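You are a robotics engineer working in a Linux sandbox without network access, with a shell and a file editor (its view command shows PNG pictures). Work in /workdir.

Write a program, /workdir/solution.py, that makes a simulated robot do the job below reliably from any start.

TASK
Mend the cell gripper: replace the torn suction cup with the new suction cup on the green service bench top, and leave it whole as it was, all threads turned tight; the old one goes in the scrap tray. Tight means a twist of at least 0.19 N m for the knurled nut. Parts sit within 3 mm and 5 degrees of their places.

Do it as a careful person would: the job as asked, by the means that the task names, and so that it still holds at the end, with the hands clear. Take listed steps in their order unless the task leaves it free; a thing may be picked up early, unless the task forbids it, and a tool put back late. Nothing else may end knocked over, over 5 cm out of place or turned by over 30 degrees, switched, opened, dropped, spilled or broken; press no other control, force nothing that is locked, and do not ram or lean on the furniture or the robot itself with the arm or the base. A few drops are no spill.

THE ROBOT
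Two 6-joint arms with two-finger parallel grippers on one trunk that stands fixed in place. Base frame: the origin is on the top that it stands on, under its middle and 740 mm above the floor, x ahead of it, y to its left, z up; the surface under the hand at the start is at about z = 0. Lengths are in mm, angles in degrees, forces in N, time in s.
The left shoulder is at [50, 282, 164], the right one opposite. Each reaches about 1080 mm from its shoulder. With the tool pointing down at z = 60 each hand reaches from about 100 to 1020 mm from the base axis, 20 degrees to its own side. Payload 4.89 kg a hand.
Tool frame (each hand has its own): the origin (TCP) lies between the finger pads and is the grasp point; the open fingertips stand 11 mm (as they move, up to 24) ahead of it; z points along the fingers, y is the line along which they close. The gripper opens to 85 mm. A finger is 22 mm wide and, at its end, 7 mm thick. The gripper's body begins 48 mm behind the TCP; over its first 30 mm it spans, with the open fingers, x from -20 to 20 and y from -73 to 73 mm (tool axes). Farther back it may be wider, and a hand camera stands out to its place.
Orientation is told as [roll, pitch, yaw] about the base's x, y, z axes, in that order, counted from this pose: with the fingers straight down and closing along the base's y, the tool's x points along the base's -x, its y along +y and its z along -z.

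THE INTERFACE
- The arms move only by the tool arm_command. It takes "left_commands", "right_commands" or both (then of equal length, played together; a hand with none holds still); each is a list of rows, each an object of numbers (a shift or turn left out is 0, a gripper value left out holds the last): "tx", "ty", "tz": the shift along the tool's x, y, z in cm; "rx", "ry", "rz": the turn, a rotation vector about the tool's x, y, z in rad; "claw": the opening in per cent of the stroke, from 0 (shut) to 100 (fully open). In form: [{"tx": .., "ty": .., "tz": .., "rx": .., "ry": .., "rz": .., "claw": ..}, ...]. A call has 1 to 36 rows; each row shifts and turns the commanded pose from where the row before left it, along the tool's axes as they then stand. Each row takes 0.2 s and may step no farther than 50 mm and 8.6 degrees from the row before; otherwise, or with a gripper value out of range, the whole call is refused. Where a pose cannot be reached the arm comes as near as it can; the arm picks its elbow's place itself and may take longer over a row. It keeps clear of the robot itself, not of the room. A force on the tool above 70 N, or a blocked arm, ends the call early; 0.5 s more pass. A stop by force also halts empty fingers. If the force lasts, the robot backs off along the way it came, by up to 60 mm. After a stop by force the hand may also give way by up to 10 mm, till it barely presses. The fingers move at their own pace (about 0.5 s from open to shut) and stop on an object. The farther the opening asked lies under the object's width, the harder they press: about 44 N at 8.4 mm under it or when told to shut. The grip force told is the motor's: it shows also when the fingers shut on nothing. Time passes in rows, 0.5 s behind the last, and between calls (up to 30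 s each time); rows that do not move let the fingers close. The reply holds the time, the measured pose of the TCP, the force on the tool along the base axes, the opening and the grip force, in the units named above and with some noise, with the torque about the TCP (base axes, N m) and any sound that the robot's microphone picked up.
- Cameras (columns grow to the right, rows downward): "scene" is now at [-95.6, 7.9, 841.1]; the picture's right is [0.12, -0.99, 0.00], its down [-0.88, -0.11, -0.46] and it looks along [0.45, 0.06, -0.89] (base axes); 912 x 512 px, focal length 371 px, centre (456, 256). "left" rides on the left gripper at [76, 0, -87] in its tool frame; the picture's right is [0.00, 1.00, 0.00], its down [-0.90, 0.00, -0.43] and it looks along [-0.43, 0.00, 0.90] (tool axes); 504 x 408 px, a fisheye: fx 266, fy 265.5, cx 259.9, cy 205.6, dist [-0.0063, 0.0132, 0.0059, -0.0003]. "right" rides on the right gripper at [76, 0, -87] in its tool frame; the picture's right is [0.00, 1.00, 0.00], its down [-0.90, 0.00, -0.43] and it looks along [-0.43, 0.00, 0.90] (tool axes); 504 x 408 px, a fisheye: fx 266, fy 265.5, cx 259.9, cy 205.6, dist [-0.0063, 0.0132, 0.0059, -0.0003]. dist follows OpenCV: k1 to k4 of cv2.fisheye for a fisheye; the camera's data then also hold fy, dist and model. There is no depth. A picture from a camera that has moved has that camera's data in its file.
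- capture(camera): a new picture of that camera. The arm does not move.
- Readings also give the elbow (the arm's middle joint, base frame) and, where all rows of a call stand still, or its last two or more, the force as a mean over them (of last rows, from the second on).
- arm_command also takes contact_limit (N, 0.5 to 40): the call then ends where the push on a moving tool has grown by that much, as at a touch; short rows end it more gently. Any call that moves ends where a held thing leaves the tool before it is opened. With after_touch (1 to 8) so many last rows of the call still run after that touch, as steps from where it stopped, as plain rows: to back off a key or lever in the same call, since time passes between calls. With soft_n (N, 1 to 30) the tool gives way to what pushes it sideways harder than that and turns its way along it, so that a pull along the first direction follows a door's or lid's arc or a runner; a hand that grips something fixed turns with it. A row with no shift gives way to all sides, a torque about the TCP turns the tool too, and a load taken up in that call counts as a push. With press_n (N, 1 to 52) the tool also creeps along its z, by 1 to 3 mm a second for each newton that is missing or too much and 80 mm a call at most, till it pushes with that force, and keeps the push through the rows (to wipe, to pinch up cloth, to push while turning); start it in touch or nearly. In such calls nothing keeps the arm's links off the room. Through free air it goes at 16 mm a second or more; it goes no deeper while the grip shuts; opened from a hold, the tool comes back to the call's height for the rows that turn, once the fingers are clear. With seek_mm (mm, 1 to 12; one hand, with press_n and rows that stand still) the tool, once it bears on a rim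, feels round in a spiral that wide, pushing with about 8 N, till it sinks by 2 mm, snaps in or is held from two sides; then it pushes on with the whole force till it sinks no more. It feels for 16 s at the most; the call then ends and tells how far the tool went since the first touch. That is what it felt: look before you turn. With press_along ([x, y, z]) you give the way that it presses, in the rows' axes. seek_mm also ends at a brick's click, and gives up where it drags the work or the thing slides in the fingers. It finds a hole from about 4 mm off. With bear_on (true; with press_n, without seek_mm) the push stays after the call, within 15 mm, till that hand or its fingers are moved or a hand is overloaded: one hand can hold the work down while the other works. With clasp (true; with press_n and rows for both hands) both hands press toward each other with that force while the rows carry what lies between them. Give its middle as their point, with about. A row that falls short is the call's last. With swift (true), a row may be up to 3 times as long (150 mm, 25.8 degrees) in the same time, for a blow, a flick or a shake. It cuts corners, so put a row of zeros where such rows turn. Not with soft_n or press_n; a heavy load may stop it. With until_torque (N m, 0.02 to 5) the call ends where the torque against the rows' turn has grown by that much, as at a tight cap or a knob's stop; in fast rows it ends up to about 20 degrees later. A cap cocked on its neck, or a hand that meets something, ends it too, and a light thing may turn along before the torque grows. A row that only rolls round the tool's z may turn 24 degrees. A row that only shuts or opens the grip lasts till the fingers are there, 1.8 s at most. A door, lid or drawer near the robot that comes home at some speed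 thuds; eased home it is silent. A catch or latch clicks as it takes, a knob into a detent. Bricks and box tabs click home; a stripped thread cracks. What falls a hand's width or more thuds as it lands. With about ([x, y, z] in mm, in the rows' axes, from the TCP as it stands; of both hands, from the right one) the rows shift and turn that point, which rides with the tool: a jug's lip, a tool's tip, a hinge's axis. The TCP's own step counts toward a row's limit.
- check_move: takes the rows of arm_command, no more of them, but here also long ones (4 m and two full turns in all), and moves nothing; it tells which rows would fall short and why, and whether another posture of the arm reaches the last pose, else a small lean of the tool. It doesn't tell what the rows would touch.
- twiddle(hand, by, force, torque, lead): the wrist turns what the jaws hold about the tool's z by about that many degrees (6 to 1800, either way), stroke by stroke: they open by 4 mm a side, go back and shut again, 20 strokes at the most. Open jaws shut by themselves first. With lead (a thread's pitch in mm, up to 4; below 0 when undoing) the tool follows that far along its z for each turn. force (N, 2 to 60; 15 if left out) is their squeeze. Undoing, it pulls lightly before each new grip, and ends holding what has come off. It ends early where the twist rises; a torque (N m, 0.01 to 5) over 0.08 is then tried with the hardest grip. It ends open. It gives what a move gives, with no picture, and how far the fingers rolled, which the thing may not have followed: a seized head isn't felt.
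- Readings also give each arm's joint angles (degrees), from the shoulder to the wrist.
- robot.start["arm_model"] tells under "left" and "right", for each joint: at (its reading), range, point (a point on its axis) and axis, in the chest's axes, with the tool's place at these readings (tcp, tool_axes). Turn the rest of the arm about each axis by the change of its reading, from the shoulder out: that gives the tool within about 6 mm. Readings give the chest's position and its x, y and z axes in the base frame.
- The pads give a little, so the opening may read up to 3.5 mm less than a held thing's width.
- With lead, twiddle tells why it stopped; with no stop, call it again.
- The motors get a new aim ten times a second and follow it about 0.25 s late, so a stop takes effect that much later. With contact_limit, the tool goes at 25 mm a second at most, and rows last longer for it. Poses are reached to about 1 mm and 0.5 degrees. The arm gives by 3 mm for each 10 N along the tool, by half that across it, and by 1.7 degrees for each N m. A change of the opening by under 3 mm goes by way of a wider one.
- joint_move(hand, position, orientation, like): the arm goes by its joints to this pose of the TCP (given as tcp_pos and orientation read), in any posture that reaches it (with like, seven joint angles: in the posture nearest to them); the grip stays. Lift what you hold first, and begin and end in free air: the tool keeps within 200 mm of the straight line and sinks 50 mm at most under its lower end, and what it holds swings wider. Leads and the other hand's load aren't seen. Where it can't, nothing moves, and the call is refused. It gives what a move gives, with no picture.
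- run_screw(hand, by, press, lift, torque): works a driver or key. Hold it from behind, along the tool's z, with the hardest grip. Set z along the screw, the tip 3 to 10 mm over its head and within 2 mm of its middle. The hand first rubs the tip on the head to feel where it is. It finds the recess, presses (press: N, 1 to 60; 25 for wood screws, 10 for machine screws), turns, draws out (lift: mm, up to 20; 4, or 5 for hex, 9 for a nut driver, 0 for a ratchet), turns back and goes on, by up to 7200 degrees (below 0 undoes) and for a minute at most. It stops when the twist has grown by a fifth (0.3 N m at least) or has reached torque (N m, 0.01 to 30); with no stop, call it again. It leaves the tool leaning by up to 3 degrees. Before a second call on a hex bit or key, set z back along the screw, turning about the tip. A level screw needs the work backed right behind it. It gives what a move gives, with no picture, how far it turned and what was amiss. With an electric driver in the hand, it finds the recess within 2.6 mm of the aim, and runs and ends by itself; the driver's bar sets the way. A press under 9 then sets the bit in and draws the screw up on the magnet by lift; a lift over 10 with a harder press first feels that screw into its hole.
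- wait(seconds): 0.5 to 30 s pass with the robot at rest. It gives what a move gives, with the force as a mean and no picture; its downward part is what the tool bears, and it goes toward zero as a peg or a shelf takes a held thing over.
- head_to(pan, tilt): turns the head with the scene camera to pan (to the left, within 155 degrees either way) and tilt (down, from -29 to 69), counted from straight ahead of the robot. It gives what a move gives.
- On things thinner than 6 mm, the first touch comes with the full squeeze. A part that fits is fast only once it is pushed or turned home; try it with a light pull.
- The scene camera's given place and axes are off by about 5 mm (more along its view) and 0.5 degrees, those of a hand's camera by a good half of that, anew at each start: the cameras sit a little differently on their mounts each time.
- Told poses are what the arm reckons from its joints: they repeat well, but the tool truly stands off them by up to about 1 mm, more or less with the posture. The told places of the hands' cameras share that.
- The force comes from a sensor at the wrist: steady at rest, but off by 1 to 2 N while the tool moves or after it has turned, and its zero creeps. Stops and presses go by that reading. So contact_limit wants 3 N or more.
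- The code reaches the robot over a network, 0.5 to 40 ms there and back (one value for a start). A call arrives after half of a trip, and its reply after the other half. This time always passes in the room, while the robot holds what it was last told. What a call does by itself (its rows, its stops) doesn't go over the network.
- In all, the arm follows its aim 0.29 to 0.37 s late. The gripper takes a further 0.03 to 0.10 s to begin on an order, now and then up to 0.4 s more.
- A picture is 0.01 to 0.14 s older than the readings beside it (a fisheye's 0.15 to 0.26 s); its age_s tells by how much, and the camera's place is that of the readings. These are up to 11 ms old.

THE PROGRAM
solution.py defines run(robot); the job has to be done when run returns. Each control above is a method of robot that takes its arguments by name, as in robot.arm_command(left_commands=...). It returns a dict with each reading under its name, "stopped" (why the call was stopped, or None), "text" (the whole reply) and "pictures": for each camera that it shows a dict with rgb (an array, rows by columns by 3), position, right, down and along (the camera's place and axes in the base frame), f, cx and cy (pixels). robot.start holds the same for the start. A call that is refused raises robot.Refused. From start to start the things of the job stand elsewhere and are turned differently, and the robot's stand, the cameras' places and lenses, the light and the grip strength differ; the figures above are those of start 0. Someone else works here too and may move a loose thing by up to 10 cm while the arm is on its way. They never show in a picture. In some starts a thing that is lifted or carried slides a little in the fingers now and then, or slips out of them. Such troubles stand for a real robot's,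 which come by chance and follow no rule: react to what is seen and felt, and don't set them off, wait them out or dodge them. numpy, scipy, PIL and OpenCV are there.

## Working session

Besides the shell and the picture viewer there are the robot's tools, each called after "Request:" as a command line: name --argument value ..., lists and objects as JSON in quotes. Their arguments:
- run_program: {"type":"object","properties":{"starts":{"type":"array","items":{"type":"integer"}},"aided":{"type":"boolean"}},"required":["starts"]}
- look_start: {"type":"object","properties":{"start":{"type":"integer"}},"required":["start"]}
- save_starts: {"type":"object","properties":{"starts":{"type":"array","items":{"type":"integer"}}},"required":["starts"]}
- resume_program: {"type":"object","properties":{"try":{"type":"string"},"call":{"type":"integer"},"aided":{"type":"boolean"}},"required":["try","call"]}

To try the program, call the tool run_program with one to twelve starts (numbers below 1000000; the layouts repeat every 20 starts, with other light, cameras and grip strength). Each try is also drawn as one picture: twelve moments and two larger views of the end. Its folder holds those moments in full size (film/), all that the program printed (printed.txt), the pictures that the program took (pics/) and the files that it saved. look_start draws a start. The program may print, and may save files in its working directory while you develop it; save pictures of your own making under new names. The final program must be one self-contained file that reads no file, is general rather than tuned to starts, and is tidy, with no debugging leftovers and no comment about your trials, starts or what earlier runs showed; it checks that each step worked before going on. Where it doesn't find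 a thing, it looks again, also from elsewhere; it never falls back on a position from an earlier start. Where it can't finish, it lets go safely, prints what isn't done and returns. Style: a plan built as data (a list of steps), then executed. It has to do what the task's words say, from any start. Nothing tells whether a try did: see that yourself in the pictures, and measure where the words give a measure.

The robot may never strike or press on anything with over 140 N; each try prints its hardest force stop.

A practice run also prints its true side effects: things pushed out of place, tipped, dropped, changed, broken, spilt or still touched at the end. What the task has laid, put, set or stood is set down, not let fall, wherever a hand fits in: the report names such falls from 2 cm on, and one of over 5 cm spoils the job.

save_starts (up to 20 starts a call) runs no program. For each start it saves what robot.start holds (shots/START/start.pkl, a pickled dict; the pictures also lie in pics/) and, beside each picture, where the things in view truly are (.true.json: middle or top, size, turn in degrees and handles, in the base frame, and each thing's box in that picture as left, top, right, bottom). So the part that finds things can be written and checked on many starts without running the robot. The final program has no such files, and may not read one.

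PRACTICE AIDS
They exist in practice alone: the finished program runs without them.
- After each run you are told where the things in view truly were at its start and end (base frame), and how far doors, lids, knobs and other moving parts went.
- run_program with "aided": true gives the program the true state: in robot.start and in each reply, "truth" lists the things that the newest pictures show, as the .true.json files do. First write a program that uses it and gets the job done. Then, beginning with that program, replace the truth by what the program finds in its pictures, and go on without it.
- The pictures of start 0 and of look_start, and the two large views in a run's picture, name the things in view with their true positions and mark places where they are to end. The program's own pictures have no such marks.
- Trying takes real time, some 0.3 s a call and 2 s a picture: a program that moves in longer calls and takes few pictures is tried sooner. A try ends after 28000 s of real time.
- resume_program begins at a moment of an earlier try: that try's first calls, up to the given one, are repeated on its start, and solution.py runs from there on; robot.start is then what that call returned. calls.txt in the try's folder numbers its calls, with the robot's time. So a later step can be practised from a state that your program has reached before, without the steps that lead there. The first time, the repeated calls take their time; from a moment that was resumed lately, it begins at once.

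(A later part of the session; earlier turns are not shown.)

Request:
run_program --starts '[208,209,210,211,212,213,214,215,216,217,218,219]' --aided true

```text
start 208: the program ran to its end; ended at 535 s after 405 calls; force stops 0; side effects: none; picture: runs/032_start208/film.png
truly, at the start (base frame, mm): suction cup middle [418.0, 59.0, 90.0], turned -90.0 degrees; suction cup middle [418.0, 80.0, 90.0], turned -90.0 degrees; suction cup middle [341.0, 24.0, 26.0], turned -46.0 degrees; suction cup middle [418.0, -37.0, 90.0], turned -90.0 degrees; retaining plate middle [418.0, 21.0, 98.0], turned -90.0 degrees; knurled nut middle [418.0, 21.0, 115.0], turned -90.0 degrees; torn suction cup middle [418.0, -17.0, 90.0], turned -90.0 degrees; grip scrap top [418.0, -169.0, 4.0], turned -90.0 degrees; scrap tray middle [418.0, -169.0, 18.0], turned -90.0 degrees
truly, at the end (base frame, mm): suction cup middle [418.0, 59.0, 90.0], turned -90.0 degrees; suction cup middle [418.0, 79.0, 90.0], turned -90.0 degrees; suction cup middle [418.0, -17.0, 90.0], turned -16.0 degrees; suction cup middle [418.0, -38.0, 90.0], turned -90.0 degrees; retaining plate middle [418.0, 21.0, 98.0], turned -90.0 degrees; knurled nut middle [418.0, 21.0, 115.0], turned -142.0 degrees; torn suction cup middle [418.0, -169.0, 30.0], turned -101.0 degrees; grip scrap top [418.0, -169.0, 4.0], turned -90.0 degrees; scrap tray middle [418.0, -169.0, 18.0], turned -90.0 degrees
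The cell gripper is mended.

start 209: the program ran to its end; ended at 587 s after 421 calls; force stops 0; side effects: none; picture: runs/032_start209/film.png
truly, at the start (base frame, mm): suction cup middle [418.0, 59.0, 90.0], turned -90.0 degrees; suction cup middle [418.0, 80.0, 90.0], turned -90.0 degrees; suction cup middle [510.0, 65.0, 26.0], turned 90.0 degrees; suction cup middle [418.0, -37.0, 90.0], turned -90.0 degrees; retaining plate middle [418.0, 21.0, 98.0], turned -90.0 degrees; knurled nut middle [418.0, 21.0, 115.0], turned -90.0 degrees; torn suction cup middle [418.0, -17.0, 90.0], turned -90.0 degrees; grip scrap top [459.0, -123.0, 4.0], turned 96.0 degrees; scrap tray middle [459.0, -123.0, 18.0], turned 96.0 degrees; battery cell middle [404.0, 511.0, 37.0], turned 107.0 degrees; battery cell middle [404.0, 543.0, 37.0], turned 40.0 degrees; battery cell middle [340.0, 511.0, 37.0], turned 65.0 degrees
truly, at the end (base frame, mm): suction cup middle [418.0, 59.0, 90.0], turned -90.0 degrees; suction cup middle [418.0, 79.0, 90.0], turned -90.0 degrees; suction cup middle [418.0, -18.0, 90.0], turned 150.0 degrees; suction cup middle [418.0, -38.0, 90.0], turned -90.0 degrees; retaining plate middle [419.0, 20.0, 98.0], turned -90.0 degrees; knurled nut middle [418.0, 21.0, 115.0], turned -100.0 degrees; torn suction cup middle [460.0, -123.0, 30.0], turned -95.0 degrees; grip scrap top [459.0, -123.0, 4.0], turned 96.0 degrees; scrap tray middle [459.0, -123.0, 18.0], turned 96.0 degrees
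set the nut on its stud: the nut is no longer where it was seen
The cell gripper is mended.

start 210: the program ran to its end; ended at 568 s after 421 calls; force stops 0; side effects: none; picture: runs/032_start210/film.png
truly, at the start (base frame, mm): suction cup middle [418.0, 59.0, 90.0], turned -90.0 degrees; suction cup middle [418.0, 80.0, 90.0], turned -90.0 degrees; suction cup middle [278.0, 103.0, 26.0], turned -21.0 degrees; suction cup middle [418.0, -37.0, 90.0], turned -90.0 degrees; retaining plate middle [418.0, 21.0, 98.0], turned -90.0 degrees; knurled nut middle [418.0, 21.0, 115.0], turned -90.0 degrees; torn suction cup middle [418.0, -17.0, 90.0], turned -90.0 degrees; grip scrap top [458.0, -101.0, 4.0], turned -179.0 degrees; scrap tray middle [458.0, -101.0, 18.0], turned -179.0 degrees; battery cell middle [404.0, 511.0, 37.0], turned 107.0 degrees
truly, at the end (base frame, mm): suction cup middle [418.0, 59.0, 90.0], turned -90.0 degrees; suction cup middle [418.0, 79.0, 90.0], turned -90.0 degrees; suction cup middle [418.0, -18.0, 90.0], turned -31.0 degrees; suction cup middle [418.0, -38.0, 90.0], turned -90.0 degrees; retaining plate middle [417.0, 21.0, 98.0], turned -90.0 degrees; knurled nut middle [418.0, 21.0, 115.0], turned -114.0 degrees; torn suction cup middle [459.0, -101.0, 30.0], turned -89.0 degrees; grip scrap top [458.0, -101.0, 4.0], turned -179.0 degrees; scrap tray middle [458.0, -101.0, 18.0], turned -179.0 degrees
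The cell gripper is mended.

start 211: the program ran to its end; ended at 535 s after 407 calls; force stops 0; side effects: none; picture: runs/032_start211/film.png
truly, at the start (base frame, mm): suction cup middle [418.0, 59.0, 90.0], turned -90.0 degrees; suction cup middle [418.0, 80.0, 90.0], turned -90.0 degrees; suction cup middle [316.0, -42.0, 26.0], turned 140.0 degrees; suction cup middle [418.0, -37.0, 90.0], turned -90.0 degrees; retaining plate middle [418.0, 21.0, 98.0], turned -90.0 degrees; knurled nut middle [418.0, 21.0, 115.0], turned -90.0 degrees; torn suction cup middle [418.0, -17.0, 90.0], turned -90.0 degrees; grip scrap top [418.0, -169.0, 4.0], turned -90.0 degrees; scrap tray middle [418.0, -169.0, 18.0], turned -90.0 degrees
truly, at the end (base frame, mm): suction cup middle [418.0, 59.0, 90.0], turned -90.0 degrees; suction cup middle [418.0, 80.0, 90.0], turned -90.0 degrees; suction cup middle [418.0, -17.0, 90.0], turned 140.0 degrees; suction cup middle [418.0, -38.0, 90.0], turned -90.0 degrees; retaining plate middle [418.0, 20.0, 98.0], turned -90.0 degrees; knurled nut middle [418.0, 21.0, 115.0], turned -117.0 degrees; torn suction cup middle [419.0, -169.0, 30.0], turned -100.0 degrees; grip scrap top [418.0, -169.0, 4.0], turned -90.0 degrees; scrap tray middle [418.0, -169.0, 18.0], turned -90.0 degrees
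The cell gripper is mended.

start 212: the program ran to its end; ended at 539 s after 404 calls; force stops 0; side effects: none; picture: runs/032_start212/film.png
truly, at the start (base frame, mm): suction cup middle [268.0, 9.0, 90.0], turned -90.0 degrees; suction cup middle [268.0, 30.0, 90.0], turned -90.0 degrees; suction cup middle [369.0, 40.0, 26.0], turned 92.0 degrees; suction cup middle [268.0, -87.0, 90.0], turned -90.0 degrees; retaining plate middle [268.0, -29.0, 98.0], turned -90.0 degrees; knurled nut middle [268.0, -29.0, 115.0], turned -90.0 degrees; torn suction cup middle [268.0, -67.0, 90.0], turned -90.0 degrees; grip scrap top [268.0, -219.0, 4.0], turned -90.0 degrees; scrap tray middle [268.0, -219.0, 18.0], turned -90.0 degrees
truly, at the end (base frame, mm): suction cup middle [268.0, 9.0, 90.0], turned -90.0 degrees; suction cup middle [268.0, 29.0, 90.0], turned -90.0 degrees; suction cup middle [267.0, -66.0, 90.0], turned 121.0 degrees; suction cup middle [268.0, -88.0, 90.0], turned -90.0 degrees; retaining plate middle [267.0, -29.0, 98.0], turned -90.0 degrees; knurled nut middle [268.0, -29.0, 115.0], turned -127.0 degrees; torn suction cup middle [269.0, -220.0, 30.0], turned -91.0 degrees; grip scrap top [268.0, -219.0, 4.0], turned -90.0 degrees; scrap tray middle [268.0, -219.0, 18.0], turned -90.0 degrees
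The cell gripper is mended.

start 213: the program ran to its end; ended at 571 s after 436 calls; force stops 0; side effects: none; picture: runs/032_start213/film.png
truly, at the start (base frame, mm): suction cup middle [368.0, 9.0, 90.0], turned -90.0 degrees; suction cup middle [368.0, 30.0, 90.0], turned -90.0 degrees; suction cup middle [344.0, 166.0, 27.0], turned 140.0 degrees; suction cup middle [368.0, -87.0, 90.0], turned -90.0 degrees; retaining plate middle [368.0, -29.0, 98.0], turned -90.0 degrees; knurled nut middle [368.0, -29.0, 115.0], turned -90.0 degrees; torn suction cup middle [368.0, -67.0, 90.0], turned -90.0 degrees; grip scrap top [368.0, -219.0, 4.0], turned -90.0 degrees; scrap tray middle [368.0, -219.0, 18.0], turned -90.0 degrees; battery cell middle [354.0, 461.0, 37.0], turned 107.0 degrees
truly, at the end (base frame, mm): suction cup middle [368.0, 9.0, 90.0], turned -90.0 degrees; suction cup middle [368.0, 29.0, 90.0], turned -90.0 degrees; suction cup middle [368.0, -68.0, 90.0], turned 59.0 degrees; suction cup middle [368.0, -88.0, 90.0], turned -90.0 degrees; retaining plate middle [368.0, -29.0, 98.0], turned -89.0 degrees; knurled nut middle [368.0, -29.0, 115.0], turned -146.0 degrees; torn suction cup middle [368.0, -219.0, 30.0], turned -100.0 degrees; grip scrap top [368.0, -219.0, 4.0], turned -90.0 degrees; scrap tray middle [368.0, -219.0, 18.0], turned -90.0 degrees
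The cell gripper is mended.

start 214: the program ran to its end; ended at 620 s after 441 calls; force stops 0; side effects: none; picture: runs/032_start214/film.png
truly, at the start (base frame, mm): suction cup middle [318.0, 9.0, 90.0], turned -90.0 degrees; suction cup middle [318.0, 30.0, 90.0], turned -90.0 degrees; suction cup middle [246.0, 88.0, 26.0], turned -140.0 degrees; suction cup middle [318.0, -87.0, 90.0], turned -90.0 degrees; retaining plate middle [318.0, -29.0, 98.0], turned -90.0 degrees; knurled nut middle [318.0, -29.0, 115.0], turned -90.0 degrees; torn suction cup middle [318.0, -67.0, 90.0], turned -90.0 degrees; grip scrap top [361.0, -165.0, 4.0], turned -165.0 degrees; scrap tray middle [361.0, -165.0, 18.0], turned -165.0 degrees
truly, at the end (base frame, mm): suction cup middle [318.0, 9.0, 90.0], turned -90.0 degrees; suction cup middle [318.0, 30.0, 90.0], turned -90.0 degrees; suction cup middle [318.0, -67.0, 90.0], turned -149.0 degrees; suction cup middle [318.0, -88.0, 90.0], turned -90.0 degrees; retaining plate middle [317.0, -29.0, 98.0], turned -90.0 degrees; knurled nut middle [318.0, -29.0, 115.0], turned -123.0 degrees; torn suction cup middle [362.0, -165.0, 30.0], turned -90.0 degrees; grip scrap top [361.0, -165.0, 4.0], turned -165.0 degrees; scrap tray middle [361.0, -165.0, 18.0], turned -165.0 degrees
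set the nut on its stud: the nut slipped out of the fingers
set the nut on its stud: the nut slipped out of the fingers
The cell gripper is mended.

start 215: the program ran to its end; ended at 580 s after 410 calls; force stops 0; side effects: none; picture: runs/032_start215/film.png
truly, at the start (base frame, mm): suction cup middle [268.0, 59.0, 90.0], turned -90.0 degrees; suction cup middle [268.0, 80.0, 90.0], turned -90.0 degrees; suction cup middle [165.0, -38.0, 26.0], turned -149.0 degrees; suction cup middle [268.0, -37.0, 90.0], turned -90.0 degrees; retaining plate middle [268.0, 21.0, 98.0], turned -90.0 degrees; knurled nut middle [268.0, 21.0, 115.0], turned -90.0 degrees; torn suction cup middle [268.0, -17.0, 90.0], turned -90.0 degrees; grip scrap top [253.0, -129.0, 4.0], turned 4.0 degrees
truly, at the end (base frame, mm): suction cup middle [268.0, 59.0, 90.0], turned -90.0 degrees; suction cup middle [268.0, 79.0, 90.0], turned -90.0 degrees; suction cup middle [268.0, -17.0, 90.0], turned 161.0 degrees; suction cup middle [268.0, -38.0, 90.0], turned -90.0 degrees; retaining plate middle [268.0, 21.0, 98.0], turned -90.0 degrees; knurled nut middle [268.0, 21.0, 115.0], turned -111.0 degrees; torn suction cup middle [254.0, -129.0, 30.0], turned -105.0 degrees; grip scrap top [253.0, -129.0, 4.0], turned 4.0 degrees; scrap tray middle [253.0, -129.0, 18.0], turned 4.0 degrees
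The cell gripper is mended.

start 216: the program ran to its end; ended at 770 s after 582 calls; force stops 0; side effects: none; picture: runs/032_start216/film.png
truly, at the start (base frame, mm): suction cup middle [418.0, -41.0, 90.0], turned -90.0 degrees; suction cup middle [418.0, -20.0, 90.0], turned -90.0 degrees; suction cup middle [479.0, -10.0, 26.0], turned 81.0 degrees; suction cup middle [418.0, -137.0, 90.0], turned -90.0 degrees; retaining plate middle [418.0, -79.0, 98.0], turned -90.0 degrees; knurled nut middle [418.0, -79.0, 115.0], turned -90.0 degrees; torn suction cup middle [418.0, -117.0, 90.0], turned -90.0 degrees; grip scrap top [418.0, -269.0, 4.0], turned -90.0 degrees; scrap tray middle [418.0, -269.0, 18.0], turned -90.0 degrees
truly, at the end (base frame, mm): suction cup middle [418.0, -41.0, 90.0], turned -90.0 degrees; suction cup middle [418.0, -20.0, 90.0], turned -90.0 degrees; suction cup middle [418.0, -117.0, 90.0], turned 118.0 degrees; suction cup middle [418.0, -137.0, 90.0], turned -90.0 degrees; retaining plate middle [419.0, -78.0, 98.0], turned -90.0 degrees; knurled nut middle [112.0, -153.0, 8.0], turned 4.0 degrees; torn suction cup middle [418.0, -269.0, 30.0], turned -90.0 degrees; grip scrap top [418.0, -269.0, 4.0], turned -90.0 degrees; scrap tray middle [418.0, -269.0, 18.0], turned -90.0 degrees
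seat the new cup: the new cup slipped out of the fingers
set the nut on its stud: the nut slipped out of the fingers
set the nut on its stud: the nut is no longer where it was seen
set the nut on its stud: the nut slipped out of the fingers
set the nut on its stud: the nut slipped out of the fingers
set the nut on its stud: the arm did not get to its aim
set the nut on its stud: the arm did not get to its aim
set the nut on its stud: the arm did not get to its aim
set the nut on its stud: the arm did not get to its aim
set the nut on its stud: the arm did not get to its aim
set the nut on its stud: the arm did not get to its aim
draw the hand clear: the arm did not get to its aim
draw the hand clear: the arm did not get to its aim
draw the hand clear: the arm did not get to its aim
draw the hand clear: the arm did not get to its aim
draw the hand clear: the arm did not get to its aim
draw the hand clear: the arm did not get to its aim
draw the hand clear: the arm did not get to its aim
draw the hand clear: the arm did not get to its aim
draw the hand clear: the arm did not get to its aim
draw the hand clear: the arm did not get to its aim
Not done: set the nut on its stud; turn the nut tight; check the finished work

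start 217: the program ran to its end; ended at 581 s after 431 calls; force stops 0; side effects: none; picture: runs/032_start217/film.png
truly, at the start (base frame, mm): suction cup middle [318.0, 59.0, 90.0], turned -90.0 degrees; suction cup middle [318.0, 80.0, 90.0], turned -90.0 degrees; suction cup middle [234.0, 156.0, 26.0], turned 115.0 degrees; suction cup middle [318.0, -37.0, 90.0], turned -90.0 degrees; retaining plate middle [318.0, 21.0, 98.0], turned -90.0 degrees; knurled nut middle [318.0, 21.0, 115.0], turned -90.0 degrees; torn suction cup middle [318.0, -17.0, 90.0], turned -90.0 degrees; grip scrap top [318.0, -169.0, 4.0], turned -90.0 degrees; scrap tray middle [318.0, -169.0, 18.0], turned -90.0 degrees
truly, at the end (base frame, mm): suction cup middle [318.0, 59.0, 90.0], turned -90.0 degrees; suction cup middle [318.0, 79.0, 90.0], turned -90.0 degrees; suction cup middle [319.0, -17.0, 90.0], turned 171.0 degrees; suction cup middle [318.0, -38.0, 90.0], turned -90.0 degrees; retaining plate middle [319.0, 22.0, 98.0], turned -90.0 degrees; knurled nut middle [318.0, 21.0, 115.0], turned -108.0 degrees; torn suction cup middle [318.0, -170.0, 30.0], turned -100.0 degrees; grip scrap top [318.0, -169.0, 4.0], turned -90.0 degrees; scrap tray middle [318.0, -169.0, 18.0], turned -90.0 degrees
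put the retaining plate back: the plate is no longer where it was seen
The cell gripper is mended.

start 218: the program ran to its end; ended at 552 s after 416 calls; force stops 0; side effects: none; picture: runs/032_start218/film.png
truly, at the start (base frame, mm): suction cup middle [368.0, 9.0, 90.0], turned -90.0 degrees; suction cup middle [368.0, 30.0, 90.0], turned -90.0 degrees; suction cup middle [236.0, 108.0, 26.0], turned 47.0 degrees; suction cup middle [368.0, -87.0, 90.0], turned -90.0 degrees; retaining plate middle [368.0, -29.0, 98.0], turned -90.0 degrees; knurled nut middle [368.0, -29.0, 115.0], turned -90.0 degrees; torn suction cup middle [368.0, -67.0, 90.0], turned -90.0 degrees; grip scrap top [368.0, -219.0, 4.0], turned -90.0 degrees; scrap tray middle [368.0, -219.0, 18.0], turned -90.0 degrees
truly, at the end (base frame, mm): suction cup middle [368.0, 9.0, 90.0], turned -90.0 degrees; suction cup middle [368.0, 30.0, 90.0], turned -90.0 degrees; suction cup middle [368.0, -67.0, 90.0], turned 27.0 degrees; suction cup middle [368.0, -87.0, 90.0], turned -90.0 degrees; retaining plate middle [369.0, -29.0, 98.0], turned -90.0 degrees; knurled nut middle [368.0, -29.0, 115.0], turned -130.0 degrees; torn suction cup middle [369.0, -219.0, 30.0], turned -100.0 degrees; grip scrap top [368.0, -219.0, 4.0], turned -90.0 degrees; scrap tray middle [368.0, -219.0, 18.0], turned -90.0 degrees
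The cell gripper is mended.

start 219: the program ran to its end; ended at 559 s after 431 calls; force stops 0; side effects: none; picture: runs/032_start219/film.png
truly, at the start (base frame, mm): suction cup middle [318.0, 59.0, 90.0], turned -90.0 degrees; suction cup middle [318.0, 80.0, 90.0], turned -90.0 degrees; suction cup middle [260.0, -42.0, 26.0], turned -4.0 degrees; suction cup middle [318.0, -37.0, 90.0], turned -90.0 degrees; retaining plate middle [318.0, 21.0, 98.0], turned -90.0 degrees; knurled nut middle [318.0, 21.0, 115.0], turned -90.0 degrees; torn suction cup middle [318.0, -17.0, 90.0], turned -90.0 degrees; grip scrap top [318.0, -169.0, 4.0], turned -90.0 degrees
truly, at the end (base frame, mm): suction cup middle [318.0, 59.0, 90.0], turned -90.0 degrees; suction cup middle [318.0, 79.0, 90.0], turned -90.0 degrees; suction cup middle [318.0, -16.0, 90.0], turned 56.0 degrees; suction cup middle [318.0, -38.0, 90.0], turned -90.0 degrees; retaining plate middle [319.0, 21.0, 98.0], turned -90.0 degrees; knurled nut middle [318.0, 21.0, 115.0], turned -132.0 degrees; torn suction cup middle [319.0, -169.0, 30.0], turned -100.0 degrees; grip scrap top [318.0, -169.0, 4.0], turned -90.0 degrees; scrap tray middle [318.0, -169.0, 18.0], turned -90.0 degrees
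put the retaining plate back: the plate slipped out of the fingers
The cell gripper is mended.
```

```bash
cd /workdir; grep -n "SAVED\|!!" runs/032_start216/log.txt | cut -c1-150 | head -70
```

```text
1:   0.0  SAVED 0 clear_idle_hand
4:   1.7  SAVED 1 find_cell_gripper
21:   4.4  SAVED 4 measure_cell_gripper
49:  26.2  SAVED 28 map_bench
90:  35.3  SAVED 37 unscrew nut
138: 130.7  SAVED 83 set_aside nut
162: 148.8  SAVED 93 set_aside plate
197: 182.2  SAVED 112 scrap torn cup
263: 229.1  SAVED 149 seat new cup
313: 259.4    !! carry Setback('the new cup slipped out of the fingers')
314: 259.4   !! seat Setback('the new cup slipped out of the fingers')
315: 259.4  SAVED 170 seat new cup
402: 316.4  SAVED 213 seat plate
476: 370.1  SAVED 252 start_nut nut
522: 396.6    !! carry Setback('the nut slipped out of the fingers')
523: 396.6   !! start_nut Setback('the nut slipped out of the fingers')
524: 396.6  SAVED 272 start_nut nut
574: 423.7    !! pick Setback('the nut is no longer where it was seen')
575: 423.7   !! start_nut Setback('the nut is no longer where it was seen')
576: 423.7  SAVED 296 start_nut nut
764: 559.8    !! carry Setback('the nut slipped out of the fingers')
765: 559.8   !! start_nut Setback('the nut slipped out of the fingers')
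766: 559.8  SAVED 381 start_nut nut
1044: 703.0     !! carry Setback('the nut slipped out of the fingers')
1045: 703.0    !! stand_aside Setback('the nut slipped out of the fingers')
1046: 703.0   !! start_nut Setback('the nut slipped out of the fingers')
1047: 703.0  SAVED 515 start_nut nut
1059: 710.7      !! look_pair Setback('the arm did not get to its aim')
1060: 710.7     !! locate Setback('the arm did not get to its aim')
1061: 710.7    !! pick Setback('the arm did not get to its aim')
1062: 710.7   !! start_nut Setback('the arm did not get to its aim')
1063: 710.7  SAVED 522 start_nut nut
1072: 714.2      !! look_pair Setback('the arm did not get to its aim')
1073: 714.2     !! locate Setback('the arm did not get to its aim')
1074: 714.2    !! pick Setback('the arm did not get to its aim')
1075: 714.2   !! start_nut Setback('the arm did not get to its aim')
1076: 714.2  SAVED 526 start_nut nut
1085: 717.7      !! look_pair Setback('the arm did not get to its aim')
1086: 717.7     !! locate Setback('the arm did not get to its aim')
1087: 717.7    !! pick Setback('the arm did not get to its aim')
1088: 717.7   !! start_nut Setback('the arm did not get to its aim')
1089: 717.7  SAVED 530 start_nut nut
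1098: 721.1      !! look_pair Setback('the arm did not get to its aim')
1099: 721.1     !! locate Setback('the arm did not get to its aim')
1100: 721.1    !! pick Setback('the arm did not get to its aim')
1101: 721.1   !! start_nut Setback('the arm did not get to its aim')
1102: 721.1  SAVED 534 start_nut nut
1111: 725.6      !! look_pair Setback('the arm did not get to its aim')
1112: 725.6     !! locate Setback('the arm did not get to its aim')
1113: 725.6    !! pick Setback('the arm did not get to its aim')
1114: 725.6   !! start_nut Setback('the arm did not get to its aim')
1115: 725.6  SAVED 538 start_nut nut
1124: 729.9      !! look_pair Setback('the arm did not get to its aim')
1125: 729.9     !! locate Setback('the arm did not get to its aim')
1126: 729.9    !! pick Setback('the arm did not get to its aim')
1127: 729.9   !! start_nut Setback('the arm did not get to its aim')
1128: 729.9  SAVED 542 withdraw
1134: 733.8   !! withdraw Setback('the arm did not get to its aim')
1135: 733.8  SAVED 546 withdraw
1141: 737.6   !! withdraw Setback('the arm did not get to its aim')
1142: 737.6  SAVED 550 withdraw
1148: 741.7   !! withdraw Setback('the arm did not get to its aim')
1149: 741.7  SAVED 554 withdraw
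1155: 745.7   !! withdraw Setback('the arm did not get to its aim')
1156: 745.7  SAVED 558 withdraw
1162: 749.8   !! withdraw Setback('the arm did not get to its aim')
1163: 749.8  SAVED 562 withdraw
1169: 753.8   !! withdraw Setback('the arm did not get to its aim')
1170: 753.8  SAVED 566 withdraw
1176: 757.9   !! withdraw Setback('the arm did not get to its aim')
```

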